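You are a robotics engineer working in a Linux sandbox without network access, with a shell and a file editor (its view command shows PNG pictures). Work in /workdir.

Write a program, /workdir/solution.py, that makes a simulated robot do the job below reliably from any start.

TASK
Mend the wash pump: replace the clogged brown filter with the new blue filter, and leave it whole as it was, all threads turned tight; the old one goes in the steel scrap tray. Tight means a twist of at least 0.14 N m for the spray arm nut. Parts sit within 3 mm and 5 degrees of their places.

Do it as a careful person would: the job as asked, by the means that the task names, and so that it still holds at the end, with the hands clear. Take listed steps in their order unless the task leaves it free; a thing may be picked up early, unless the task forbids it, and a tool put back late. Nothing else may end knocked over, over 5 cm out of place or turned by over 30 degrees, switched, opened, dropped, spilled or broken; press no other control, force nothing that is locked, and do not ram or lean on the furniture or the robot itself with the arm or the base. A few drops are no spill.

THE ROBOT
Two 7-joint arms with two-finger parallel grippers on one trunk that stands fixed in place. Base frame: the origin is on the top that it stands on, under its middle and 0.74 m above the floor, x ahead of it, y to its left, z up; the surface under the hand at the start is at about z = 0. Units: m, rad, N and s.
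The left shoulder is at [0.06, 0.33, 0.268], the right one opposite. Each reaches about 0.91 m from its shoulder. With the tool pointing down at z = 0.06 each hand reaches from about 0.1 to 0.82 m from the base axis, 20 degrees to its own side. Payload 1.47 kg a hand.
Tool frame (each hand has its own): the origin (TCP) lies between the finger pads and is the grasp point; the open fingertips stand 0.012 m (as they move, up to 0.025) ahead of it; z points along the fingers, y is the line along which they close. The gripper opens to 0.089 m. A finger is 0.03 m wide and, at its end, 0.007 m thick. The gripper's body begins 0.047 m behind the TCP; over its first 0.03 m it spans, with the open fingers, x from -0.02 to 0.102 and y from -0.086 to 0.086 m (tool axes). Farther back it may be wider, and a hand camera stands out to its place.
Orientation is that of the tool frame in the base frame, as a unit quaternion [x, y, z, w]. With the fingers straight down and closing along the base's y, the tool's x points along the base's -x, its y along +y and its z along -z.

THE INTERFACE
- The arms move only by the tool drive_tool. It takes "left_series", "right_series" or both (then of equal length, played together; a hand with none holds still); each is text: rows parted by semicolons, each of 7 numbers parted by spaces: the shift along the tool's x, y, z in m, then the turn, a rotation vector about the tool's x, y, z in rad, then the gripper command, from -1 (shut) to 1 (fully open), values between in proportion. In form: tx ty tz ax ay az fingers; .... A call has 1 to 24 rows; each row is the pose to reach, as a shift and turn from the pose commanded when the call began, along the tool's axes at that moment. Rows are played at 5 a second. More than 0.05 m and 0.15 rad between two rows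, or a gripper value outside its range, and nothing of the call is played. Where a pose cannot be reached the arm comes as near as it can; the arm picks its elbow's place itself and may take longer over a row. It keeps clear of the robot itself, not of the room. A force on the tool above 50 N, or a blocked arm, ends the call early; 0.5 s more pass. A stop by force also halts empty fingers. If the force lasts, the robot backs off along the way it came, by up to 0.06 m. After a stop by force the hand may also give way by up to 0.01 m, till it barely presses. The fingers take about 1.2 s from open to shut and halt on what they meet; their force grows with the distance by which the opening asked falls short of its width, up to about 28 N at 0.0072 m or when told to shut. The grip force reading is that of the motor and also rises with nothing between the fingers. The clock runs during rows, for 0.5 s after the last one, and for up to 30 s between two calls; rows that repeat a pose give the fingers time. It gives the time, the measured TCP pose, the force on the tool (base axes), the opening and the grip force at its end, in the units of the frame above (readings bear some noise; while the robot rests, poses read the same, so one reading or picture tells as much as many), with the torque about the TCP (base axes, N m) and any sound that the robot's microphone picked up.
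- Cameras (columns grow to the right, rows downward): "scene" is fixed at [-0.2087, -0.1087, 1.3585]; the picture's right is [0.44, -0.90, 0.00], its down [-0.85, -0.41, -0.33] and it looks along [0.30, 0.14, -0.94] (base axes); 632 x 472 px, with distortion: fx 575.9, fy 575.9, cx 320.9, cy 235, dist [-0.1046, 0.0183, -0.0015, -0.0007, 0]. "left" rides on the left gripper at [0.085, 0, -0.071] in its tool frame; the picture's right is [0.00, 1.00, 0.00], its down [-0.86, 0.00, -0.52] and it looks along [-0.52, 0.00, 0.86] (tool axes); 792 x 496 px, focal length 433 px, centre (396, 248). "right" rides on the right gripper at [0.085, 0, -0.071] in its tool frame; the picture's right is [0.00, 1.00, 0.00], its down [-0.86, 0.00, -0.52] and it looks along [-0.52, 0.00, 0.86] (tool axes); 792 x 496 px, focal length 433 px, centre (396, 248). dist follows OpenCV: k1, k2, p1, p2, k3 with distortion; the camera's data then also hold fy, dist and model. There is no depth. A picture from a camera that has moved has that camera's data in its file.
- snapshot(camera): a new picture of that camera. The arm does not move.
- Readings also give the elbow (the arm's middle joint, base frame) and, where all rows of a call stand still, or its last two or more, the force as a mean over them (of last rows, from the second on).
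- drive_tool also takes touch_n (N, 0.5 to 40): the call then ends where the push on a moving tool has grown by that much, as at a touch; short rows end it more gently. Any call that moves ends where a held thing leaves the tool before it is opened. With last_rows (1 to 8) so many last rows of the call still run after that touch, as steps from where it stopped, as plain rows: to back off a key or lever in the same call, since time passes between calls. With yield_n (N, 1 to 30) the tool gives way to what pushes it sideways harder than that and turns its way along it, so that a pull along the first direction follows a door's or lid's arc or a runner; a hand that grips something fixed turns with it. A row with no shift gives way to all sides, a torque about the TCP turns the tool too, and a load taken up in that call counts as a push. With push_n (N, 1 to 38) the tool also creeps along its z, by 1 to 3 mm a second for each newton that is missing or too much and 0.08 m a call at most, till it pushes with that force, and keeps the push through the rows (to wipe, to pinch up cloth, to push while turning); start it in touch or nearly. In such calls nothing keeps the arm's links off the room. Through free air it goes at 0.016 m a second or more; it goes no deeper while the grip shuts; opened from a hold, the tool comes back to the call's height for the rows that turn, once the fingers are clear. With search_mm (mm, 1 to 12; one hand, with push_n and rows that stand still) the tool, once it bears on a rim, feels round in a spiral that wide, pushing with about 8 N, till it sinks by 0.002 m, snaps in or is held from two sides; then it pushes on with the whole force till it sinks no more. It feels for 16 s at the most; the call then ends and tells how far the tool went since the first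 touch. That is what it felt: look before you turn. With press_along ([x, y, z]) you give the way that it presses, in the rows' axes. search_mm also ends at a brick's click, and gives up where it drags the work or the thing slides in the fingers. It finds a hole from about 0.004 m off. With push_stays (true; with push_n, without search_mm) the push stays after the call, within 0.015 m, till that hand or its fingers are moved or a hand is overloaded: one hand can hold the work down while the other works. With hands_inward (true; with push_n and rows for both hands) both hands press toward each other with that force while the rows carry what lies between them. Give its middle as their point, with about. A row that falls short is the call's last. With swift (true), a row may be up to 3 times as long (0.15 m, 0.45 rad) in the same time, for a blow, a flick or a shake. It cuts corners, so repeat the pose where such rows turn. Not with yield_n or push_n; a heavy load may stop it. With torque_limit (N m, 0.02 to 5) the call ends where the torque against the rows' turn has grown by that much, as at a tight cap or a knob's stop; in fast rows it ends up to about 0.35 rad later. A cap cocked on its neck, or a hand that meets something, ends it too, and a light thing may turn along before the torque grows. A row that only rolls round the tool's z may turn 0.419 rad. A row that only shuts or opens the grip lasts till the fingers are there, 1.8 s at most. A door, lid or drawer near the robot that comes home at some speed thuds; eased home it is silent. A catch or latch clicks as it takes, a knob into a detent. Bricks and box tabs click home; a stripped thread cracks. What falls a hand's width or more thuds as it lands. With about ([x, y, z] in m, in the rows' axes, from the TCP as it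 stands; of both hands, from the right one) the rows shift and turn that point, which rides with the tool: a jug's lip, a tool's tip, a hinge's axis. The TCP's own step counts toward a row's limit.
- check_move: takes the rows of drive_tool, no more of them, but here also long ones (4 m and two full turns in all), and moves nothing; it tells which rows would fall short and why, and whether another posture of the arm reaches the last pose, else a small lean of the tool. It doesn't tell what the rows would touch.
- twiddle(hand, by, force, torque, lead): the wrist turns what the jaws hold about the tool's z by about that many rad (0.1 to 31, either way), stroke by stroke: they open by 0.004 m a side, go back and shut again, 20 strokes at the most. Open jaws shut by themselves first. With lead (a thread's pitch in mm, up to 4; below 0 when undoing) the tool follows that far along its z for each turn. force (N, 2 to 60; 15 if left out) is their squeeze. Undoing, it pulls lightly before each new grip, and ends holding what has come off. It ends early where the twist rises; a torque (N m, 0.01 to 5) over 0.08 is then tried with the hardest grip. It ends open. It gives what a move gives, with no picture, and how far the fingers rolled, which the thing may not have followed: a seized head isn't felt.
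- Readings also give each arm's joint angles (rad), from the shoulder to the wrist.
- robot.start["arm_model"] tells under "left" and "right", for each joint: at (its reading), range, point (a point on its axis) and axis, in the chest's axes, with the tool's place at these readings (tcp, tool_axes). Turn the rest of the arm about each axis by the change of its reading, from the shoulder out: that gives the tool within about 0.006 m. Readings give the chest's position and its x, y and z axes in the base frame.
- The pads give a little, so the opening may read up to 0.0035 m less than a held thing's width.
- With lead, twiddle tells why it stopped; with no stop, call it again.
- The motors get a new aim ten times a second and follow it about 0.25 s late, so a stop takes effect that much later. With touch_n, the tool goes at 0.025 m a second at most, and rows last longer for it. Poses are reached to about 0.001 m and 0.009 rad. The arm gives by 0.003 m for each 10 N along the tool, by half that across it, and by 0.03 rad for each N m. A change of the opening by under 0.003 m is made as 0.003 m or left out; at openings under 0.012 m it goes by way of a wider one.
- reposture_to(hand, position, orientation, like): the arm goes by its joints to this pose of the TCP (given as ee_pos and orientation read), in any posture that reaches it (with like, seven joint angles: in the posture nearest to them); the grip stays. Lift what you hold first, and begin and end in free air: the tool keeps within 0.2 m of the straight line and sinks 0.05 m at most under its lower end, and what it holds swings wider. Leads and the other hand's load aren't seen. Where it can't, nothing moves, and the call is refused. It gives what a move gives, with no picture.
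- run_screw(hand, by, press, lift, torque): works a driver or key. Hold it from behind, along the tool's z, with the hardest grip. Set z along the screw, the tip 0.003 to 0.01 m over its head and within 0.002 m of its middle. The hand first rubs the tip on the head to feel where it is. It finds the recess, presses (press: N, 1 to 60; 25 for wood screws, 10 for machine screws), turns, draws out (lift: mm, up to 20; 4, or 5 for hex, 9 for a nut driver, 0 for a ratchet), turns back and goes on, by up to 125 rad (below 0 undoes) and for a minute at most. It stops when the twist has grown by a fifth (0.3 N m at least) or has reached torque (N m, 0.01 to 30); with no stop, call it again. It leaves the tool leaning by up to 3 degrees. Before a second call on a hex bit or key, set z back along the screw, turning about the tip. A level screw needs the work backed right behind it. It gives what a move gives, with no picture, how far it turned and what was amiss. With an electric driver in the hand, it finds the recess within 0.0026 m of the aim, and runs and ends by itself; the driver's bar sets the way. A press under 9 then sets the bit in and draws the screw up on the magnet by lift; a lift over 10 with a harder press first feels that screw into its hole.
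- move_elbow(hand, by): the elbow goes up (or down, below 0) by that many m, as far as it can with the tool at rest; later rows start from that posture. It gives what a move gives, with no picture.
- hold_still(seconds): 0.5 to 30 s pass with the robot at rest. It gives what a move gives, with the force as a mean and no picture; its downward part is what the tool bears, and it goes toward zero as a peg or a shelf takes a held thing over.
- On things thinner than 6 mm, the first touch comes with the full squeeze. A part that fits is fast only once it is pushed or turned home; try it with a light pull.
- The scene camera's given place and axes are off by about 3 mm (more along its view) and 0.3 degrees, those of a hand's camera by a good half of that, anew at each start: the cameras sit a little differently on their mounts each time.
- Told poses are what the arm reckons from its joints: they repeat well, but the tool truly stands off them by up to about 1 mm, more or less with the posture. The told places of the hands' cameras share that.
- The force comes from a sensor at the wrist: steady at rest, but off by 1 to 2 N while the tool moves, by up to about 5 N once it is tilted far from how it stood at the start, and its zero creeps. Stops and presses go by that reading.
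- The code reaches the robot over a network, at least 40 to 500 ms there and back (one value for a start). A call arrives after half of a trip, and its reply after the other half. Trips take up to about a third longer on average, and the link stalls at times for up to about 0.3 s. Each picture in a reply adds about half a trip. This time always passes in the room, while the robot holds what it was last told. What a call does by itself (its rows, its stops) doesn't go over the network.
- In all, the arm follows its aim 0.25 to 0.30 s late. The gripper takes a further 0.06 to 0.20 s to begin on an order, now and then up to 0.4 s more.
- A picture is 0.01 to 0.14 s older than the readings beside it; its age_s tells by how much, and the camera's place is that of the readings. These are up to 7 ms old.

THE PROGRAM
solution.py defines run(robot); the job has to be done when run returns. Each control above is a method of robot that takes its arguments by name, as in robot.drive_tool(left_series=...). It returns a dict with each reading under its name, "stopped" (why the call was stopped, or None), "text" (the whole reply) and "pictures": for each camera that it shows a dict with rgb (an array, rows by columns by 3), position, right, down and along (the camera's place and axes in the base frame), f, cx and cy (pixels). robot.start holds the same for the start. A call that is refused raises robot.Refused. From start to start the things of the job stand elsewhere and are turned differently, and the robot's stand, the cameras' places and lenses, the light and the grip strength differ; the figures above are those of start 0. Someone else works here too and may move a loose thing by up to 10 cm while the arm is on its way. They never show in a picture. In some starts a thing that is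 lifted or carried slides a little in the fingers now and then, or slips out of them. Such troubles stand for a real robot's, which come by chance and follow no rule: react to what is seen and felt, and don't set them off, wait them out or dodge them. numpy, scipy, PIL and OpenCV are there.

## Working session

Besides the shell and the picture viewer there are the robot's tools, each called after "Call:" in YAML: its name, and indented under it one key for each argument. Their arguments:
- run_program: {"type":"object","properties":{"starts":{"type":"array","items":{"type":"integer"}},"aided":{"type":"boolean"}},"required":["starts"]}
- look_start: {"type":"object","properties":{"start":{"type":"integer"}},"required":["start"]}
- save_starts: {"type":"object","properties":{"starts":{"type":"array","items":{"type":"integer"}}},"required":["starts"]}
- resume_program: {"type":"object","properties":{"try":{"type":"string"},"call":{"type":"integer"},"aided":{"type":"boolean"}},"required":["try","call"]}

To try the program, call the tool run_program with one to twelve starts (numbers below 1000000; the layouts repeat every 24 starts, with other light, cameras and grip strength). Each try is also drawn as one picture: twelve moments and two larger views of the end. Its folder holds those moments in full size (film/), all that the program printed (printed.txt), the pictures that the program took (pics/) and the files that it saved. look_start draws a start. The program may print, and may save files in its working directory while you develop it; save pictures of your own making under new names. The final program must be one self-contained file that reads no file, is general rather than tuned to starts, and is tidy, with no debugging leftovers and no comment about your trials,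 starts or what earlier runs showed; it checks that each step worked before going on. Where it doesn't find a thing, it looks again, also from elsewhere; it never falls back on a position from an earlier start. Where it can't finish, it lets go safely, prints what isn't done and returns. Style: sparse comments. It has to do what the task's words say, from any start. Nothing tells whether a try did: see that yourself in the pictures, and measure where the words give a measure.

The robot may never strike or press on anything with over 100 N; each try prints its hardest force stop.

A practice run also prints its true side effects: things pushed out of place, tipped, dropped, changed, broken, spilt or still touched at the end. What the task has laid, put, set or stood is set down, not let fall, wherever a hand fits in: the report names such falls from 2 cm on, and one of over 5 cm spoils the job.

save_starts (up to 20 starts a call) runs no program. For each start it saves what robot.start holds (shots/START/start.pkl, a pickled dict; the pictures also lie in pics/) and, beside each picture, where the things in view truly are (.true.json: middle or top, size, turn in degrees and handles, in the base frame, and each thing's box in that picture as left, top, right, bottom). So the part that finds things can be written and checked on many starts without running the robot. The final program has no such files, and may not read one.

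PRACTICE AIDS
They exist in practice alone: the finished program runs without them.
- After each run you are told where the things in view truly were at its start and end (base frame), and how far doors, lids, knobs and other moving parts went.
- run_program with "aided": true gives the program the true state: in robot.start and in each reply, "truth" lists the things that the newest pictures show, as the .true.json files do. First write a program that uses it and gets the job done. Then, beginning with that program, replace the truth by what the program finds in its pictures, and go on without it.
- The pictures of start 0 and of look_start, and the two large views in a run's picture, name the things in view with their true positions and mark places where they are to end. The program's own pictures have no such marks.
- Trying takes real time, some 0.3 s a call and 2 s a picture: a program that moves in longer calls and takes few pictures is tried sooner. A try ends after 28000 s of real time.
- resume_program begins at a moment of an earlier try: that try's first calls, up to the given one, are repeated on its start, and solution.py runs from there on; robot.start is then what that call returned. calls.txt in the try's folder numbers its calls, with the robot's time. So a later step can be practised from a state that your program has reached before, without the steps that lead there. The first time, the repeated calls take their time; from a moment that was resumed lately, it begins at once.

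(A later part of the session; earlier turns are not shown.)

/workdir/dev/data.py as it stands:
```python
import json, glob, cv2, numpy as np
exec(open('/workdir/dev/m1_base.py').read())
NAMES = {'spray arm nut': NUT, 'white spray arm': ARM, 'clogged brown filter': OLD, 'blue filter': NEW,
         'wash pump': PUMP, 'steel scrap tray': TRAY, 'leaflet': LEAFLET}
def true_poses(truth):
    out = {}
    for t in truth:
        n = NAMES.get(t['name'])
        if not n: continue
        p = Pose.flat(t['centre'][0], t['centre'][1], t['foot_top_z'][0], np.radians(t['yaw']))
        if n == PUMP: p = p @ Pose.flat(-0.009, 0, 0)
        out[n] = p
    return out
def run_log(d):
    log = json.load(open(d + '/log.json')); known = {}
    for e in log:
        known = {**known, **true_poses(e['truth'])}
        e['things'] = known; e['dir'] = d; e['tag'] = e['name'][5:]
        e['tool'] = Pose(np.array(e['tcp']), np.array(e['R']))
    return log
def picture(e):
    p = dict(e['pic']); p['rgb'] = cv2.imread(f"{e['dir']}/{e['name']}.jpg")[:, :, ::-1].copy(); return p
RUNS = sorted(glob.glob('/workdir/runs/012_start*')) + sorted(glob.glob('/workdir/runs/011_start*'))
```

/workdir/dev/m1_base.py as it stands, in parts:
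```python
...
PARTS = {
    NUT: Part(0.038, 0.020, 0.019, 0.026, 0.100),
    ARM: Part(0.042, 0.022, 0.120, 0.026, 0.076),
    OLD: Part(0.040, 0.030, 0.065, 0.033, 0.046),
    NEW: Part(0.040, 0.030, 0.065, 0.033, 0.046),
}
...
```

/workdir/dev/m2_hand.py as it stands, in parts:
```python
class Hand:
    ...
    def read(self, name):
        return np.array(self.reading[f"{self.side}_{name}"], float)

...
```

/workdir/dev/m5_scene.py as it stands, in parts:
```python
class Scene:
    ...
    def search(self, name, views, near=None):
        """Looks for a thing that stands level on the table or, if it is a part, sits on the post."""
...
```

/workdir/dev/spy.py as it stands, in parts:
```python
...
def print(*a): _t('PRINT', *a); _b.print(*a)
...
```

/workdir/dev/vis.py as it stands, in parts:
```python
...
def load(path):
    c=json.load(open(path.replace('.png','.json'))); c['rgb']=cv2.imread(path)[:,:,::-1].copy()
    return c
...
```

Call:
run_program:
  starts: [24,25,26,27,28,30,33,34,36,37,40,46]
  aided: true

```text
start 24: the program ran to its end; ended at 597 s after 345 calls; force stops 0; side effects: none; picture: runs/015_start24/film.png
truly, at the start (base frame, m): blue filter middle [0.314, 0.475, 0.015], turned 3.0 degrees; white spray arm middle [0.17, 0.15, 0.087], turned -90.0 degrees; spray arm nut middle [0.17, 0.15, 0.11], turned -90.0 degrees; clogged brown filter middle [0.17, 0.15, 0.061], turned -90.0 degrees; pump scrap top [0.2, -0.16, 0.004], turned -90.0 degrees; leaflet middle [0.488, 0.162, 0.133], turned -91.0 degrees
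truly, at the end (base frame, m): blue filter middle [0.17, 0.149, 0.061], turned -86.0 degrees; white spray arm middle [0.171, 0.151, 0.087], turned -90.0 degrees; spray arm nut middle [0.17, 0.15, 0.11], turned -95.0 degrees; clogged brown filter middle [0.201, -0.162, 0.019], turned -106.0 degrees; pump scrap top [0.2, -0.16, 0.004], turned -90.0 degrees; wash pump middle [0.17, 0.142, 0.057], turned -90.0 degrees; leaflet middle [0.488, 0.162, 0.133], turned -91.0 degrees; steel scrap tray middle [0.2, -0.16, 0.011], turned -90.0 degrees
found again spray arm [ 0.3109  0.5951 -0.    ] err [ 0.9  1.1 -0. ] yaw 0.2 tilt 0.0/0
hole search
The pump has its new filter, the nut is tight and the old filter is in the tray.

start 25: the program ran to its end; ended at 689 s after 373 calls; force stops 0; side effects: none; picture: runs/015_start25/film.png
truly, at the start (base frame, m): blue filter middle [0.143, 0.475, 0.015], turned 95.0 degrees; white spray arm middle [0.17, 0.15, 0.087], turned -90.0 degrees; spray arm nut middle [0.17, 0.15, 0.11], turned -90.0 degrees; clogged brown filter middle [0.17, 0.15, 0.061], turned -90.0 degrees; pump scrap top [0.2, -0.16, 0.004], turned -90.0 degrees; leaflet middle [0.475, 0.137, 0.133], turned -90.0 degrees; wash pump middle [0.17, 0.141, 0.057], turned -90.0 degrees
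truly, at the end (base frame, m): blue filter middle [0.17, 0.152, 0.061], turned -22.0 degrees; white spray arm middle [0.328, 0.47, 0.011], turned 30.0 degrees; spray arm nut middle [0.29, -0.001, 0.01], turned -85.0 degrees; clogged brown filter middle [0.2, -0.161, 0.019], turned -106.0 degrees; pump scrap top [0.2, -0.16, 0.004], turned -90.0 degrees; leaflet middle [0.475, 0.137, 0.133], turned -90.0 degrees; steel scrap tray middle [0.2, -0.16, 0.011], turned -90.0 degrees
Trying again: the spray arm slipped out of the fingers.
found again spray arm [ 0.2824  0.3693 -0.    ] err [0.4 0.3 2. ] yaw -0.2 tilt 0.0/179
hole search
hole search
Trying again: the spray arm doesn't go over the post.
Trying again: the spray arm has to be gripped anew.
found again spray arm [ 0.3305  0.4695 -0.    ] err [  1.5   1.5 -21. ] yaw 1.8 tilt 0.0/179
hole search
hole search
Trying again: the spray arm doesn't go over the post.
hole search
hole search
Trying again: the spray arm doesn't go over the post.
hole search
Trying again: the spray arm doesn't sit right.
found again spray arm [0.1704 0.1511 0.076 ] err [ 0.4 -0.9  0. ] yaw 0.4 tilt 0.0/180
hole search
hole search
Stopped: the spray arm doesn't go over the post. Not done: refit the spray arm; screw the nut tight; check the result.

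start 26: the program ran to its end; ended at 364 s after 243 calls; force stops 0; side effects: none; picture: runs/015_start26/film.png
truly, at the start (base frame, m): blue filter middle [0.323, 0.421, 0.015], turned 3.0 degrees; white spray arm middle [0.17, 0.15, 0.087], turned -90.0 degrees; spray arm nut middle [0.17, 0.15, 0.11], turned -90.0 degrees; clogged brown filter middle [0.17, 0.15, 0.061], turned -90.0 degrees; pump scrap top [0.2, -0.16, 0.004], turned -90.0 degrees; leaflet middle [0.497, 0.098, 0.133], turned -100.0 degrees
truly, at the end (base frame, m): blue filter middle [0.17, 0.149, 0.061], turned -74.0 degrees; white spray arm middle [0.276, 0.116, 0.021], turned -90.0 degrees; spray arm nut middle [0.289, 0.0, 0.01], turned -84.0 degrees; clogged brown filter middle [0.2, -0.161, 0.019], turned -105.0 degrees; pump scrap top [0.2, -0.16, 0.004], turned -90.0 degrees; steel scrap tray middle [0.2, -0.16, 0.011], turned -90.0 degrees
Trying again: the spray arm slipped out of the fingers.
Stopped: the spray arm is nowhere to be seen. Not done: refit the spray arm; screw the nut tight; check the result.

start 27: the program ran to its end; ended at 451 s after 329 calls; force stops 0; side effects: none; picture: runs/015_start27/film.png
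truly, at the start (base frame, m): blue filter middle [0.218, 0.409, 0.015], turned 82.0 degrees; white spray arm middle [0.17, 0.15, 0.087], turned -90.0 degrees; spray arm nut middle [0.17, 0.15, 0.11], turned -90.0 degrees; clogged brown filter middle [0.17, 0.15, 0.061], turned -90.0 degrees; pump scrap top [0.2, -0.16, 0.004], turned -90.0 degrees; leaflet middle [0.464, 0.213, 0.133], turned -86.0 degrees; wash pump middle [0.17, 0.141, 0.057], turned -90.0 degrees
truly, at the end (base frame, m): blue filter middle [0.171, 0.151, 0.061], turned -3.0 degrees; white spray arm middle [0.17, 0.15, 0.087], turned -90.0 degrees; spray arm nut middle [0.17, 0.151, 0.11], turned -75.0 degrees; clogged brown filter middle [0.199, -0.161, 0.019], turned -106.0 degrees; pump scrap top [0.2, -0.16, 0.004], turned -90.0 degrees; wash pump middle [0.17, 0.142, 0.057], turned -90.0 degrees; leaflet middle [0.464, 0.213, 0.133], turned -86.0 degrees; steel scrap tray middle [0.2, -0.16, 0.011], turned -90.0 degrees
The pump has its new filter, the nut is tight and the old filter is in the tray.

start 28: the program ran to its end; ended at 464 s after 342 calls; force stops 0; side effects: none; picture: runs/015_start28/film.png
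truly, at the start (base frame, m): blue filter middle [0.151, 0.542, 0.015], turned 107.0 degrees; white spray arm middle [0.17, 0.15, 0.087], turned -90.0 degrees; spray arm nut middle [0.17, 0.15, 0.11], turned -90.0 degrees; clogged brown filter middle [0.17, 0.15, 0.061], turned -90.0 degrees; pump scrap top [0.2, -0.16, 0.004], turned -90.0 degrees; leaflet middle [0.475, 0.251, 0.133], turned -73.0 degrees
truly, at the end (base frame, m): blue filter middle [0.172, 0.152, 0.061], turned -11.0 degrees; white spray arm middle [0.172, 0.152, 0.087], turned -90.0 degrees; spray arm nut middle [0.171, 0.152, 0.11], turned -74.0 degrees; clogged brown filter middle [0.2, -0.161, 0.019], turned -108.0 degrees; pump scrap top [0.2, -0.16, 0.004], turned -90.0 degrees; wash pump middle [0.171, 0.143, 0.057], turned -90.0 degrees; leaflet middle [0.475, 0.251, 0.133], turned -73.0 degrees; steel scrap tray middle [0.2, -0.16, 0.011], turned -90.0 degrees
Trying again: the blue filter slipped out of the fingers.
found again blue filter [ 0.1737  0.5296 -0.    ] err [ 0.7  1.6 -0. ] yaw 0.0 tilt 0.0/0
hole search
The pump has its new filter, the nut is tight and the old filter is in the tray.

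start 30: the program ran to its end; ended at 469 s after 325 calls; force stops 0; side effects: none; picture: runs/015_start30/film.png
truly, at the start (base frame, m): blue filter middle [0.231, 0.382, 0.015], turned -83.0 degrees; white spray arm middle [0.17, 0.15, 0.087], turned -90.0 degrees; spray arm nut middle [0.17, 0.15, 0.11], turned -90.0 degrees; clogged brown filter middle [0.17, 0.15, 0.061], turned -90.0 degrees; pump scrap top [0.2, -0.16, 0.004], turned -90.0 degrees; leaflet middle [0.475, 0.121, 0.133], turned -102.0 degrees; wash pump middle [0.17, 0.141, 0.057], turned -90.0 degrees; steel scrap tray middle [0.2, -0.16, 0.011], turned -90.0 degrees
truly, at the end (base frame, m): blue filter middle [0.171, 0.151, 0.061], turned -159.0 degrees; white spray arm middle [0.171, 0.151, 0.087], turned -91.0 degrees; spray arm nut middle [0.17, 0.15, 0.11], turned 161.0 degrees; clogged brown filter middle [0.2, -0.162, 0.019], turned -105.0 degrees; pump scrap top [0.2, -0.16, 0.004], turned -90.0 degrees; wash pump middle [0.17, 0.142, 0.057], turned -90.0 degrees; leaflet middle [0.475, 0.121, 0.133], turned -102.0 degrees; steel scrap tray middle [0.2, -0.16, 0.011], turned -90.0 degrees
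hole search
hole search
The pump has its new filter, the nut is tight and the old filter is in the tray.

start 33: the program ran to its end; ended at 470 s after 323 calls; force stops 0; side effects: none; picture: runs/015_start33/film.png
truly, at the start (base frame, m): blue filter middle [0.178, 0.498, 0.015], turned -57.0 degrees; white spray arm middle [0.17, 0.15, 0.087], turned -90.0 degrees; spray arm nut middle [0.17, 0.15, 0.11], turned -90.0 degrees; clogged brown filter middle [0.17, 0.15, 0.061], turned -90.0 degrees; pump scrap top [0.2, -0.16, 0.004], turned -90.0 degrees; leaflet middle [0.47, 0.153, 0.133], turned -80.0 degrees; wash pump middle [0.17, 0.141, 0.057], turned -90.0 degrees; steel scrap tray middle [0.2, -0.16, 0.011], turned -90.0 degrees
truly, at the end (base frame, m): blue filter middle [0.171, 0.15, 0.061], turned -171.0 degrees; white spray arm middle [0.17, 0.149, 0.087], turned -90.0 degrees; spray arm nut middle [0.17, 0.15, 0.11], turned -69.0 degrees; clogged brown filter middle [0.2, -0.161, 0.019], turned -105.0 degrees; pump scrap top [0.2, -0.16, 0.004], turned -90.0 degrees; wash pump middle [0.17, 0.142, 0.057], turned -90.0 degrees; leaflet middle [0.47, 0.153, 0.133], turned -80.0 degrees; steel scrap tray middle [0.2, -0.16, 0.011], turned -90.0 degrees
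The pump has its new filter, the nut is tight and the old filter is in the tray.

start 34: the program ran to its end; ended at 441 s after 310 calls; force stops 0; side effects: none; picture: runs/015_start34/film.png
truly, at the start (base frame, m): blue filter middle [0.072, 0.5, 0.015], turned 124.0 degrees; white spray arm middle [0.17, 0.15, 0.087], turned -90.0 degrees; spray arm nut middle [0.17, 0.15, 0.11], turned -90.0 degrees; clogged brown filter middle [0.17, 0.15, 0.061], turned -90.0 degrees; pump scrap top [0.2, -0.16, 0.004], turned -90.0 degrees; leaflet middle [0.49, 0.133, 0.133], turned -94.0 degrees; wash pump middle [0.17, 0.141, 0.057], turned -90.0 degrees; steel scrap tray middle [0.2, -0.16, 0.011], turned -90.0 degrees
truly, at the end (base frame, m): blue filter middle [0.17, 0.15, 0.061], turned -21.0 degrees; white spray arm middle [0.17, 0.149, 0.087], turned -90.0 degrees; spray arm nut middle [0.17, 0.15, 0.11], turned -85.0 degrees; clogged brown filter middle [0.201, -0.161, 0.019], turned -105.0 degrees; pump scrap top [0.2, -0.16, 0.004], turned -90.0 degrees; wash pump middle [0.17, 0.142, 0.057], turned -90.0 degrees; leaflet middle [0.49, 0.133, 0.133], turned -94.0 degrees; steel scrap tray middle [0.2, -0.16, 0.011], turned -90.0 degrees
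The pump has its new filter, the nut is tight and the old filter is in the tray.

start 36: the program ran to its end; ended at 456 s after 324 calls; force stops 0; side effects: none; picture: runs/015_start36/film.png
truly, at the start (base frame, m): blue filter middle [0.216, 0.391, 0.015], turned 18.0 degrees; white spray arm middle [0.17, 0.15, 0.087], turned -90.0 degrees; spray arm nut middle [0.17, 0.15, 0.11], turned -90.0 degrees; clogged brown filter middle [0.17, 0.15, 0.061], turned -90.0 degrees; pump scrap top [0.2, -0.16, 0.004], turned -90.0 degrees; leaflet middle [0.509, 0.074, 0.133], turned -91.0 degrees; wash pump middle [0.17, 0.141, 0.057], turned -90.0 degrees; steel scrap tray middle [0.2, -0.16, 0.011], turned -90.0 degrees
truly, at the end (base frame, m): blue filter middle [0.169, 0.15, 0.061], turned -67.0 degrees; white spray arm middle [0.169, 0.149, 0.087], turned -88.0 degrees; spray arm nut middle [0.169, 0.15, 0.11], turned -75.0 degrees; clogged brown filter middle [0.199, -0.161, 0.019], turned -109.0 degrees; pump scrap top [0.2, -0.16, 0.004], turned -90.0 degrees; wash pump middle [0.169, 0.141, 0.057], turned -90.0 degrees; leaflet middle [0.509, 0.074, 0.133], turned -91.0 degrees; steel scrap tray middle [0.2, -0.16, 0.011], turned -90.0 degrees
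The pump has its new filter, the nut is tight and the old filter is in the tray.

start 37: the program ran to its end; ended at 375 s after 274 calls; force stops 0; side effects: none; picture: runs/015_start37/film.png
truly, at the start (base frame, m): blue filter middle [0.318, 0.453, 0.015], turned 163.0 degrees; white spray arm middle [0.17, 0.15, 0.087], turned -90.0 degrees; spray arm nut middle [0.17, 0.15, 0.11], turned -90.0 degrees; clogged brown filter middle [0.17, 0.15, 0.061], turned -90.0 degrees; pump scrap top [0.2, -0.16, 0.004], turned -90.0 degrees; leaflet middle [0.541, 0.148, 0.133], turned -93.0 degrees; wash pump middle [0.17, 0.141, 0.057], turned -90.0 degrees; steel scrap tray middle [0.2, -0.16, 0.011], turned -90.0 degrees
truly, at the end (base frame, m): blue filter middle [0.171, 0.15, 0.061], turned 79.0 degrees; white spray arm middle [0.294, 0.072, 0.021], turned -81.0 degrees; spray arm nut middle [0.321, 0.18, 0.01], turned -18.0 degrees; clogged brown filter middle [0.201, -0.16, 0.019], turned -113.0 degrees; pump scrap top [0.2, -0.16, 0.004], turned -90.0 degrees; steel scrap tray middle [0.2, -0.16, 0.011], turned -90.0 degrees
Trying again: the spray arm slipped out of the fingers.
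found again spray arm [0.1712 0.1508 0.076 ] err [0.2 0.8 0. ] yaw 0.1 tilt 0.0/0
Trying again: the spray arm slipped out of the fingers.
Stopped: the spray arm is nowhere to be seen. Not done: refit the spray arm; screw the nut tight; check the result.

start 40: the program ran to its end; ended at 503 s after 309 calls; force stops 0; side effects: none; picture: runs/015_start40/film.png
truly, at the start (base frame, m): blue filter middle [0.223, 0.521, 0.015], turned -130.0 degrees; white spray arm middle [0.17, 0.15, 0.087], turned -90.0 degrees; spray arm nut middle [0.17, 0.15, 0.11], turned -90.0 degrees; clogged brown filter middle [0.17, 0.15, 0.061], turned -90.0 degrees; pump scrap top [0.2, -0.16, 0.004], turned -90.0 degrees; leaflet middle [0.424, 0.029, 0.133], turned -93.0 degrees; wash pump middle [0.17, 0.141, 0.057], turned -90.0 degrees; steel scrap tray middle [0.2, -0.16, 0.011], turned -90.0 degrees
truly, at the end (base frame, m): blue filter middle [0.169, 0.151, 0.061], turned 121.0 degrees; white spray arm middle [0.17, 0.149, 0.087], turned -90.0 degrees; spray arm nut middle [0.17, 0.15, 0.11], turned -81.0 degrees; clogged brown filter middle [0.2, -0.162, 0.019], turned -109.0 degrees; pump scrap top [0.2, -0.16, 0.004], turned -90.0 degrees; wash pump middle [0.17, 0.142, 0.057], turned -90.0 degrees; leaflet middle [0.424, 0.029, 0.133], turned -93.0 degrees; steel scrap tray middle [0.2, -0.16, 0.011], turned -90.0 degrees
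The pump has its new filter, the nut is tight and the old filter is in the tray.

start 46: the program ran to its end; ended at 544 s after 338 calls; force stops 0; side effects: none; picture: runs/015_start46/film.png
truly, at the start (base frame, m): blue filter middle [0.181, 0.473, 0.015], turned -147.0 degrees; white spray arm middle [0.17, 0.15, 0.087], turned -90.0 degrees; spray arm nut middle [0.17, 0.15, 0.11], turned -90.0 degrees; clogged brown filter middle [0.17, 0.15, 0.061], turned -90.0 degrees; pump scrap top [0.2, -0.16, 0.004], turned -90.0 degrees; leaflet middle [0.436, 0.254, 0.133], turned -77.0 degrees; wash pump middle [0.17, 0.141, 0.057], turned -90.0 degrees; steel scrap tray middle [0.2, -0.16, 0.011], turned -90.0 degrees
truly, at the end (base frame, m): blue filter middle [0.17, 0.149, 0.061], turned 106.0 degrees; white spray arm middle [0.17, 0.149, 0.087], turned -90.0 degrees; spray arm nut middle [0.17, 0.15, 0.11], turned -88.0 degrees; clogged brown filter middle [0.2, -0.162, 0.019], turned -106.0 degrees; pump scrap top [0.2, -0.16, 0.004], turned -90.0 degrees; wash pump middle [0.17, 0.142, 0.057], turned -90.0 degrees; leaflet middle [0.436, 0.254, 0.133], turned -77.0 degrees; steel scrap tray middle [0.2, -0.16, 0.011], turned -90.0 degrees
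The pump has its new filter, the nut is tight and the old filter is in the tray.
```

```bash
cd /workdir/runs && for s in 25 26 37 28; do echo == $s; grep -B5 "hold_still" 015_start$s/calls2.txt | cut -c1-330 | sed 's/q=\[[^]]*\]//'; done; python - <<'P'
import cv2,glob,numpy as np,json
im=[]
for s in (25,26,37):
    fs=sorted(glob.glob(f'/workdir/runs/015_start{s}/d*find_again*.jpg'))
    fs=fs[:2] if s!=37 else fs[2:4]
    im.append(np.hstack([cv2.imread(f) for f in fs]))
    log=json.load(open(f'/workdir/runs/015_start{s}/log.json'))
    print([t for e in log if e['name'] in fs[0] for t in e['truth'] if 'white' in t['name']])
cv2.imwrite('/tmp/a.png',np.vstack(im))
P
```

```text
== 25
127 drive_tool take>approach t=229.7 [0.1711, 0.1508, 0.1469]  F=[0.0, -0.1, 0.4] T=[0.02, 0.01, 0.01] w=0.058  []
128 drive_tool take>approach t=232.5 [0.1705, 0.1515, 0.1018]  F=[0.0, -0.1, 0.5] T=[0.01, -0.01, 0.0] w=0.058  []
130 drive_tool take>grip t=235.4 [0.1705, 0.1515, 0.102]  F=[-0.2, 0.0, 0.4] T=[0.01, -0.03, 0.01] w=0.042  []
131 drive_tool take t=238.6 [0.1703, 0.151, 0.1541]  F=[0.6, -0.1, 0.0] T=[0.01, 0.08, 0.0] w=0.042  []
134 drive_tool park>travel t=244.9 [0.2702, 0.307, 0.1436]  F=[0.4, -0.3, 0.2] T=[0.04, 0.06, 0.0] w=0.0064 stopped in row 18 (left hand): the held thing left the tool; the commanded pose is now the ['heard: thud']
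135 hold_still park>travel>check_hold t=246.9 [0.2703, 0.3071, 0.1435]  F=[-0.1, -0.1, 0.3] T=[0.01, -0.01, 0.01] w=0.0  []
== 26
196 drive_tool take>approach t=295.9 [0.3312, 0.1497, 0.0707]  F=[-0.1, 0.9, -0.1] T=[-0.14, -0.02, 0.02] w=0.0581  []
198 drive_tool take>approach t=298.8 [0.3321, 0.1495, 0.0264]  F=[0.1, 0.6, 0.3] T=[-0.09, 0.02, 0.01] w=0.0581  []
200 drive_tool take>grip t=301.3 [0.332, 0.1498, 0.0265]  F=[0.4, 0.6, 0.4] T=[-0.09, 0.05, 0.0] w=0.0421  []
201 drive_tool take t=303.4 [0.332, 0.1495, 0.0564]  F=[-0.2, 0.2, -0.7] T=[-0.04, -0.04, 0.0] w=0.0421  []
204 drive_tool seat>thread_on>bring_over>travel t=305.9 [0.2457, 0.1163, 0.1294]  F=[0.0, 0.5, 0.3] T=[-0.07, -0.01, 0.0] w=0.0273 stopped in row 7 (left hand): the held thing left the tool; the commanded pose is now the  []
205 hold_still seat>thread_on>bring_over>travel>check_hold t=307.6 [0.2457, 0.1164, 0.1293]  F=[0.1, 0.6, -0.3] T=[-0.08, 0.0, 0.0] w=0.0  []
== 37
132 drive_tool take>approach t=192.0 [0.1703, 0.1513, 0.1465]  F=[0.2, 0.4, 0.2] T=[-0.07, 0.02, 0.0] w=0.0589  []
133 drive_tool take>approach t=192.9 [0.1713, 0.1517, 0.1465]  F=[0.1, 0.2, 0.4] T=[-0.04, 0.0, 0.0] w=0.0589  []
134 drive_tool take>approach t=195.3 [0.1706, 0.1514, 0.1027]  F=[0.1, 0.8, 0.3] T=[-0.12, -0.01, 0.01] w=0.0589  []
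136 drive_tool take>grip t=197.5 [0.1706, 0.1515, 0.1028]  F=[0.1, 0.9, 0.7] T=[-0.11, -0.01, 0.01] w=0.0421  []
137 drive_tool take t=199.1 [0.1707, 0.1511, 0.1306]  F=[-0.2, -0.1, -0.1] T=[0.02, -0.04, 0.01] w=0.0212 stopped in row 7 (left hand): the held thing left the tool; the commanded pose is now the  []
138 hold_still take>check_hold t=200.7 [0.1703, 0.1511, 0.1306]  F=[-2.8, 0.2, 0.0] T=[-0.01, -0.02, -0.02] w=0.0115  []
--
226 drive_tool take>approach t=312.4 [0.3315, 0.0102, 0.0715]  F=[0.3, 0.0, 0.5] T=[-0.01, 0.03, 0.01] w=0.058  []
227 drive_tool take>approach t=315.0 [0.3306, 0.0106, 0.0255]  F=[0.3, 0.2, 0.1] T=[-0.04, 0.03, 0.01] w=0.058  []
229 drive_tool take>grip t=317.2 [0.3306, 0.0104, 0.0258]  F=[0.3, 0.3, 0.3] T=[-0.04, 0.03, 0.01] w=0.0421  []
230 drive_tool take t=319.2 [0.3299, 0.0109, 0.0555]  F=[0.2, 0.0, -0.5] T=[0.0, 0.02, 0.01] w=0.0421  []
233 drive_tool seat>thread_on>bring_over>travel t=321.5 [0.2295, 0.0888, 0.1338]  F=[0.1, -0.2, 0.1] T=[0.04, 0.0, 0.01] w=0.0145 stopped in row 8 (left hand): the held thing left the tool; the commanded pose is now the  []
234 hold_still seat>thread_on>bring_over>travel>check_hold t=323.1 [0.2293, 0.0891, 0.1333]  F=[0.2, -0.2, 0.6] T=[0.03, 0.02, 0.01] w=0.0  []
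== 28
176 drive_tool take>approach t=243.6 [0.152, 0.5425, 0.0782]  F=[0.4, -0.1, 0.4] T=[0.0, 0.05, 0.01] w=0.056  []
177 drive_tool take>approach t=246.2 [0.1521, 0.5426, 0.0327]  F=[0.3, -0.2, 0.5] T=[0.01, 0.04, 0.01] w=0.056  []
179 drive_tool take>grip t=247.7 [0.152, 0.5426, 0.0325]  F=[0.4, -0.1, 0.6] T=[0.03, 0.04, 0.02] w=0.0392  []
180 drive_tool take t=249.7 [0.1522, 0.5425, 0.0627]  F=[0.6, 0.2, -0.1] T=[-0.05, 0.07, 0.01] w=0.0392  []
183 drive_tool seat>thread_on>bring_over>travel t=251.5 [0.2333, 0.4759, 0.095]  F=[0.2, -0.2, 0.1] T=[0.01, 0.02, 0.01] w=0.0 stopped in row 6 (left hand): the held thing left the tool; the commanded pose is now the  []
184 hold_still seat>thread_on>bring_over>travel>check_hold t=253.0 [0.2334, 0.4759, 0.095]  F=[0.2, -0.4, 0.2] T=[0.04, 0.02, 0.01] w=0.0  []
[{'name': 'white spray arm', 'centre': [0.282, 0.369, 0.011], 'size': [0.24, 0.042, 0.022], 'yaw': -40.0, 'tilt': 179, 'foot_top_z': [-0.002, 0.024]}]
[{'name': 'white spray arm', 'centre': [0.276, 0.116, 0.021], 'size': [0.24, 0.042, 0.022], 'yaw': -90.0, 'tilt': 90, 'foot_top_z': [-0.012, 0.054]}]
[{'name': 'white spray arm', 'centre': [0.294, 0.072, 0.021], 'size': [0.24, 0.042, 0.022], 'yaw': -81.0, 'tilt': 90, 'foot_top_z': [-0.012, 0.055]}]
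```

View /tmp/a.png

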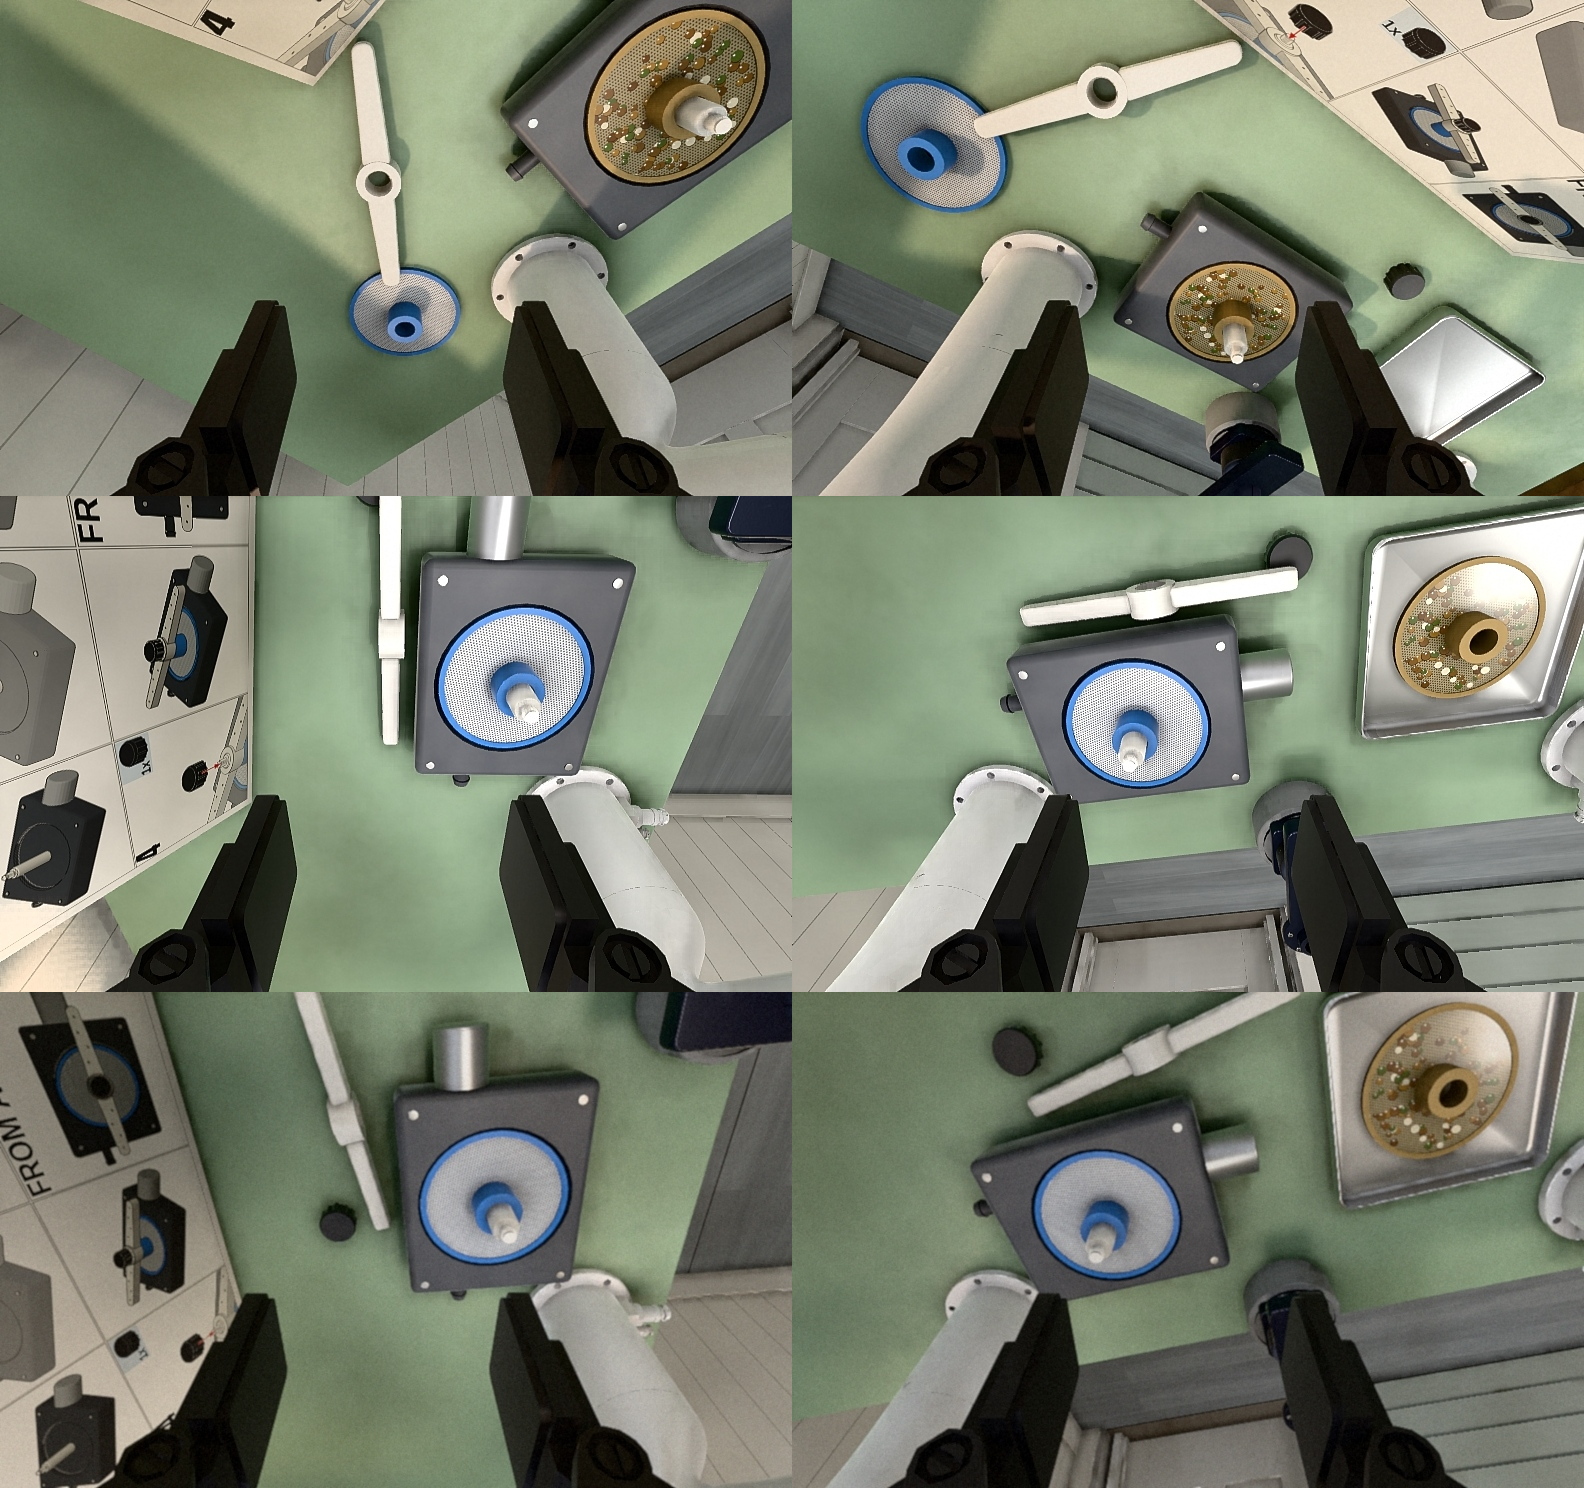

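```bash
cd /workdir/runs && python - <<'P'
import glob,re,numpy as np
for d in sorted(glob.glob('01[345]_start*')):
    out=[];last=None
    for l in open(d+'/trace.txt'):
        m=re.search(r'grip (.*?) \[(.*?)\].*tilt (\S+)/(\d+)',l)
        if m:
            v=np.array([float(x) for x in m[2].split()]); nom={'nut':26,'spray arm':26}.get(m[1],33)
            if abs(v[2]-nom)>2.5 or int(m[4])>2: out.append(f'{m[1]} {v[2]-nom:.0f}mm t{m[4]}')
        if 'slipped' in l: out.append('SLIP '+l.split('the ')[1].split(' slipped')[0])
    print(d,out[:12])
P
for s in 24 28 30; do echo == $s; grep -B12 -A4 "hole search" 015_start$s/trace.txt | cut -c1-170| grep -v look; done
```

```text
013_start9 ['blue filter 3mm t0', 'blue filter 3mm t0']
014_start11 []
014_start14 []
014_start15 []
014_start17 []
014_start18 []
014_start19 ['SLIP spray arm']
014_start20 ['spray arm 3mm t0', 'nut 3mm t0']
014_start21 ['blue filter 16mm t1', 'blue filter 16mm t1']
014_start23 []
014_start5 []
014_start7 []
014_start8 ['blue filter 10mm t0', 'blue filter 10mm t0']
015_start24 ['nut 3mm t0']
015_start25 ['SLIP spray arm', 'spray arm -3mm t179', 'spray arm -3mm t177', 'spray arm -3mm t180', 'spray arm -6mm t179', 'spray arm -5mm t176', 'spray arm -5mm t176', 'spray arm -3mm t179', 'spray arm -3mm t179', 'spray arm 1mm t179', 'spray arm -2mm t180', 'spray arm -7mm t179']
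015_start26 ['SLIP spray arm']
015_start27 []
015_start28 ['SLIP blue filter']
015_start30 []
015_start33 []
015_start34 []
015_start36 []
015_start37 ['SLIP spray arm', 'SLIP spray arm']
015_start40 []
015_start46 []
== 24
 214  375.2     yes spray arm sup 0.94 seen 0.78 doubt 0.10 [0.3087 0.5928 0.    ] err [-1.3 -1.2  0. ] yaw 0.1 tilt 0.0/0
 217  380.6     grip spray arm [-0.5 -0.2 25.4] [0.31   0.5938 0.0309] err [-1.  -0.2  0.9] yaw 0.2 tilt 0.1/0
 221  390.0     grip spray arm [-2.4 -0.6 25.3] [0.1705 0.1533 0.1269] err [0.5 2.3 0.9] yaw 0.2 tilt 0.6/0
 221  390.0     yes pump sup 0.91 seen 0.36 doubt 0.19 [0.1703 0.1514 0.    ] err [0.3 0.4 0. ] yaw 0.1 tilt 0.0/0
 226  397.8 lower spray arm 21.3 [ 0.  -0.1 -0.6]
 227  397.8     grip spray arm [-2.2 -0.7 25.4] [0.1702 0.1513 0.0972] err [0.2 2.3 1.2] yaw 0.2 tilt 0.2/0
 228  399.8 lower spray arm 20.7 [ 0.2  0.9 -0.7]
 229  399.8     grip spray arm [-2.5 -0.5 25.2] [0.1703 0.1516 0.0969] err [0.3 2.6 1.9] yaw 0.2 tilt 0.2/0
 230  407.7 PRINT hole search
 231  409.2 lower spray arm 0.9 [-0.1  0.2  0.6]
 234  412.6     yes pump sup 0.90 seen 0.48 doubt 0.17 [0.1703 0.1514 0.    ] err [0.3 0.4 0. ] yaw 0.1 tilt 0.0/0
 234  412.6     yes spray arm sup 0.93 seen 0.84 doubt 0.34 [0.1708 0.152  0.0761] err [-0.2  1.   0.1] yaw 0.1 tilt 0.0/0
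== 28
 223  301.7     yes spray arm sup 0.92 seen 0.78 doubt 0.11 [ 0.4096 -0.0685  0.    ] err [-1.4  1.5  0. ] yaw 0.2 tilt 0.0/0
 226  305.8     grip spray arm [-0.2 -0.3 25.4] [ 0.4102 -0.0691  0.031 ] err [-0.8  0.9  1. ] yaw 0.3 tilt 0.7/0
 229  310.2     grip spray arm [-0.4 -0.5 25.2] [0.1711 0.1526 0.1278] err [0.1 1.6 0.8] yaw -0.0 tilt 0.6/1
 229  310.2     yes pump sup 0.90 seen 0.34 doubt 0.20 [0.171  0.1521 0.    ] err [1.  0.1 0. ] yaw -0.2 tilt 0.0/0
 234  315.8 lower spray arm 21.7 [1.9 1.  0. ]
 235  315.8     grip spray arm [-0.3  0.  25. ] [0.1698 0.1517 0.0979] err [-0.2  1.7  1.9] yaw -0.5 tilt 0.4/0
 236  317.0 lower spray arm 21.7 [ 0.6  0.1 -0.5]
 237  317.0     grip spray arm [-0.2  0.1 24.9] [0.17   0.1514 0.0978] err [-0.   1.4  3.8] yaw -0.5 tilt 1.2/1
 238  326.5 PRINT hole search
 239  327.6 lower spray arm 1.1 [0.2 0.1 1.4]
 242  329.9     yes pump sup 0.93 seen 0.49 doubt 0.16 [0.1711 0.1524 0.    ] err [1.1 0.4 0. ] yaw -0.3 tilt 0.0/0
 242  329.9     yes spray arm sup 0.85 seen 0.81 doubt 0.34 [0.1707 0.1512 0.0773] err [0.7 0.2 1.3] yaw -0.2 tilt 0.0/0
== 30
 176  248.7     yes blue filter sup 0.84 seen 0.88 doubt 0.08 [0.2308 0.3816 0.    ] err [-0.2 -0.4  0. ] yaw 0.0 tilt 0.0/0
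 179  252.8     grip blue filter [ 7.2  0.3 33.5] [0.2312 0.3816 0.0306] err [ 0.2 -0.4  0.6] yaw 0.0 tilt 0.2/0
 182  256.8     grip blue filter [ 6.5 -1.  33.6] [0.1709 0.1518 0.1271] err [ 0.9 -0.2  1.1] yaw 0.0 tilt 0.2/0
 182  256.8     yes pump sup 0.85 seen 0.25 doubt 0.17 [0.1712 0.1499 0.    ] err [ 1.2 -1.1  0. ] yaw -0.4 tilt 0.0/0
 187  262.5 lower blue filter 51.3 [ 0.2  0.6 -1.1]
 188  262.5     grip blue filter [ 6.7 -0.9 33.7] [0.1713 0.1493 0.0972] err [1.3 0.3 1.2] yaw 0.0 tilt 0.1/0
 189  263.7 lower blue filter 50.9 [ 0.   0.1 -1.1]
 190  263.7     grip blue filter [ 6.7 -0.8 33.7] [0.1712 0.1493 0.0969] err [0.2 0.3 0.9] yaw 0.0 tilt 0.1/0
 191  276.9 PRINT hole search
 192  277.9 lower blue filter 0.4 [-0.4 -0.1 -0.4]
 195  280.4     yes pump sup 0.92 seen 0.77 doubt 0.14 [0.1706 0.1507 0.    ] err [ 0.6 -0.3  0. ] yaw -0.1 tilt 0.0/0
 195  280.4     yes blue filter sup 0.94 seen 0.85 doubt 0.12 [0.1716 0.1504 0.0478] err [0.6 0.4 1.8] yaw 0.0 tilt 0.0/0
--
 206  293.5     yes spray arm sup 0.94 seen 0.78 doubt 0.10 [0.2902 0.5296 0.    ] err [-0.8 -0.4  0. ] yaw -0.1 tilt 0.0/0
 209  297.6     grip spray arm [-0.9  0.  25.5] [0.2907 0.5295 0.0298] err [-0.3 -0.5  0.8] yaw -0.1 tilt 0.2/0
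 212  303.0     grip spray arm [-1.9 -1.3 25.2] [0.1712 0.1517 0.1279] err [1.2 1.7 0.9] yaw -0.1 tilt 0.3/0
 212  303.0     yes pump sup 0.91 seen 0.35 doubt 0.19 [0.1711 0.1504 0.    ] err [ 1.1 -0.6  0. ] yaw -0.0 tilt 0.0/0
 217  308.7 lower spray arm 20.6 [ 1.5  2.3 -1.5]
 218  308.7     grip spray arm [-1.4 -0.9 25.1] [0.1705 0.1504 0.0967] err [0.5 1.4 0.7] yaw 0.0 tilt 0.2/0
 219  309.9 lower spray arm 21.4 [ 0.   0.2 -0.9]
 220  309.9     grip spray arm [-1.4 -0.9 24.9] [0.1708 0.1497 0.0976] err [0.8 0.7 0.6] yaw -0.0 tilt 0.2/0
 221  326.2 PRINT hole search
 222  327.2 lower spray arm 0.8 [-0.5  0.5  0.8]
 225  329.9     yes pump sup 0.92 seen 0.46 doubt 0.16 [0.1709 0.1503 0.    ] err [ 0.9 -0.7  0. ] yaw -0.1 tilt 0.0/0
 225  329.9     yes spray arm sup 0.94 seen 0.84 doubt 0.34 [0.1718 0.1504 0.076 ] err [ 0.8  0.4 -0. ] yaw 0.3 tilt 0.0/0
```

```bash
cd /workdir/dev && python - <<'P'
exec(open('data.py').read())
for d in RUNS+sorted(glob.glob('/workdir/runs/01[345]_start*')):
    L=run_log(d); out=[]
    for e in L:
        h=e['held']; tp=true_poses(e['truth'])
        if h and h in tp:
            rel=e['tcp'][2]-tp[h].p[2]
            out.append((h,round(rel*1000)))
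    D={}
    for h,r in out: D.setdefault(h,[]).append(r)
    print(d[14:],{h:(min(v),max(v)) for h,v in D.items() if max(v)-min(v)>2 or abs(np.median(v)-PARTS[h].grip*1000)>3})
P
python - <<'P'
import pickle,glob
s=pickle.load(open(glob.glob('/workdir/shots/*/start.pkl')[0],'rb'))
import numpy as np
for k,v in s['arm_model']['right'].items(): print(k,np.round(v,3).tolist())
P
cat /workdir/dev/kin.py | head -60
```

```text
012_start1 {}
012_start10 {}
012_start11 {'spray arm': (26, 78)}
012_start12 {}
012_start13 {}
012_start2 {}
012_start3 {}
012_start4 {}
012_start5 {'nut': (25, 28)}
012_start6 {'nut': (26, 30)}
012_start7 {}
012_start9 {}
011_start1 {'blue filter': (79, 110)}
011_start16 {}
011_start22 {}
011_start8 {'spray arm': (26, 78), 'brown filter': (33, 44), 'blue filter': (35, 45)}
013_start9 {}
014_start11 {}
014_start14 {}
014_start15 {}
014_start17 {}
014_start18 {'spray arm': (26, 29)}
014_start19 {}
014_start20 {'nut': (27, 30), 'spray arm': (26, 31), 'blue filter': (36, 37)}
014_start21 {'blue filter': (51, 51)}
014_start23 {}
014_start5 {}
014_start7 {}
014_start8 {'blue filter': (45, 47)}
015_start24 {}
015_start25 {'spray arm': (25, 38), 'blue filter': (36, 37)}
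015_start26 {}
015_start27 {}
015_start28 {'spray arm': (26, 29)}
015_start30 {'spray arm': (25, 28)}
015_start33 {}
015_start34 {}
015_start36 {}
015_start37 {}
015_start40 {}
015_start46 {}
at [0.771, 0.072, 0.089, 1.743, -0.008, 1.325, -2.281]
range [[-3.054, 3.054], [-2.025, 2.059], [-3.054, 3.054], [-0.052, 3.159], [-3.054, 3.054], [-1.658, 3.107], [-3.054, 3.054]]
point [[0.06, -0.33, 0.0], [0.06, -0.33, 0.0], [0.075, -0.315, 0.292], [0.109, -0.276, 0.288], [0.338, -0.01, 0.281], [0.338, -0.01, 0.281], [0.388, 0.048, 0.184]]
axis [[0.0, 0.0, 1.0], [-0.697, 0.717, 0.0], [0.052, 0.05, 0.997], [-0.758, 0.652, 0.006], [0.632, 0.736, -0.242], [-0.759, 0.651, -0.001], [0.001, -0.0, -1.0]]
import numpy as np, pickle
from scipy.spatial.transform import Rotation as Rot
from scipy.optimize import least_squares
class Kin:
    def __init__(s,start,h):
        m=start['arm_model'][h]; c=np.array(start['chest position'])
        s.at=np.array(m['at']); s.rng=np.array(m['range']); s.pt=np.array(m['point'])+c; s.ax=np.array(m['axis'])
        s.ax/=np.linalg.norm(s.ax,axis=1)[:,None]
        s.tcp=np.array(m['tcp'])+c; s.R=np.array(m['tool_axes']).T
    def fk(s,q,all=False):
        R=np.eye(3); t=np.zeros(3); pts=[]
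        for i in range(7):
            pts.append(R@s.pt[i]+t)
            Ri=Rot.from_rotvec(s.ax[i]*(q[i]-s.at[i])).as_matrix()
            t=t+R@(s.pt[i]-Ri@s.pt[i]); R=R@Ri
        if all: return R@s.tcp+t,R@s.R,np.array(pts)
        return R@s.tcp+t,R@s.R
    def ik(s,p,R,q0,w=1e-3):
        def f(q):
            pp,RR=s.fk(q)
            return np.r_[pp-p,0.3*Rot.from_matrix(RR@R.T).as_rotvec(),w*(q-q0),0.01*q[2]]
        r=least_squares(f,np.clip(q0,s.rng[:,0]+1e-3,s.rng[:,1]-1e-3),bounds=(s.rng[:,0],s.rng[:,1]))
        return r.x,np.linalg.norm(r.fun[:6])
def down(yaw, tilt=0.0):
    return (Rot.from_euler('z', yaw) * Rot.from_quat([0,1,0,0]) * Rot.from_euler('y', tilt))
if __name__=='__main__':
    np.set_printoptions(precision=3,suppress=True)
    d=pickle.load(open('../shots/0/start.pkl','rb'))
    k=Kin(d,'left')
    print(k.fk(np.zeros(7),True))
    print(k.fk(np.array([-0.744, -0.332, 0.255, 2.85, 0.141, 0.62, 2.524])))
    for r in (0.12,0.14,0.17,0.21,0.25,0.3,0.4):
        for z in (0.015,0.06,0.11,0.2,0.3):
            q,e=k.ik(np.array([0.06+r,0.33,z]),down(-1.57).as_matrix(),np.array([0,-0.3,0,2.8,0,0.6,0.]))
            print(r,z,q,round(e,4),k.fk(q,True)[2][3])
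    for s in range(24):
        d=pickle.load(open(f'../shots/{s}/start.pkl','rb')); print(s,d['left_joint angles'],d['right_joint angles'],d['left_orientation'],d['right_orientation'])Traceback (most recent call last):
  File "<stdin>", line 4, in <module>
    return _wrapfunc(a, 'round', decimals=decimals, out=out)
    return _wrapit(obj, method, *args, **kwds)
    result = getattr(arr, method)(*args, **kwds)
numpy._core._exceptions._UFuncOutputCastingError: Cannot cast ufunc 'multiply' output from dtype('float64') to dtype('bool') with casting rule 'same_kind'
```

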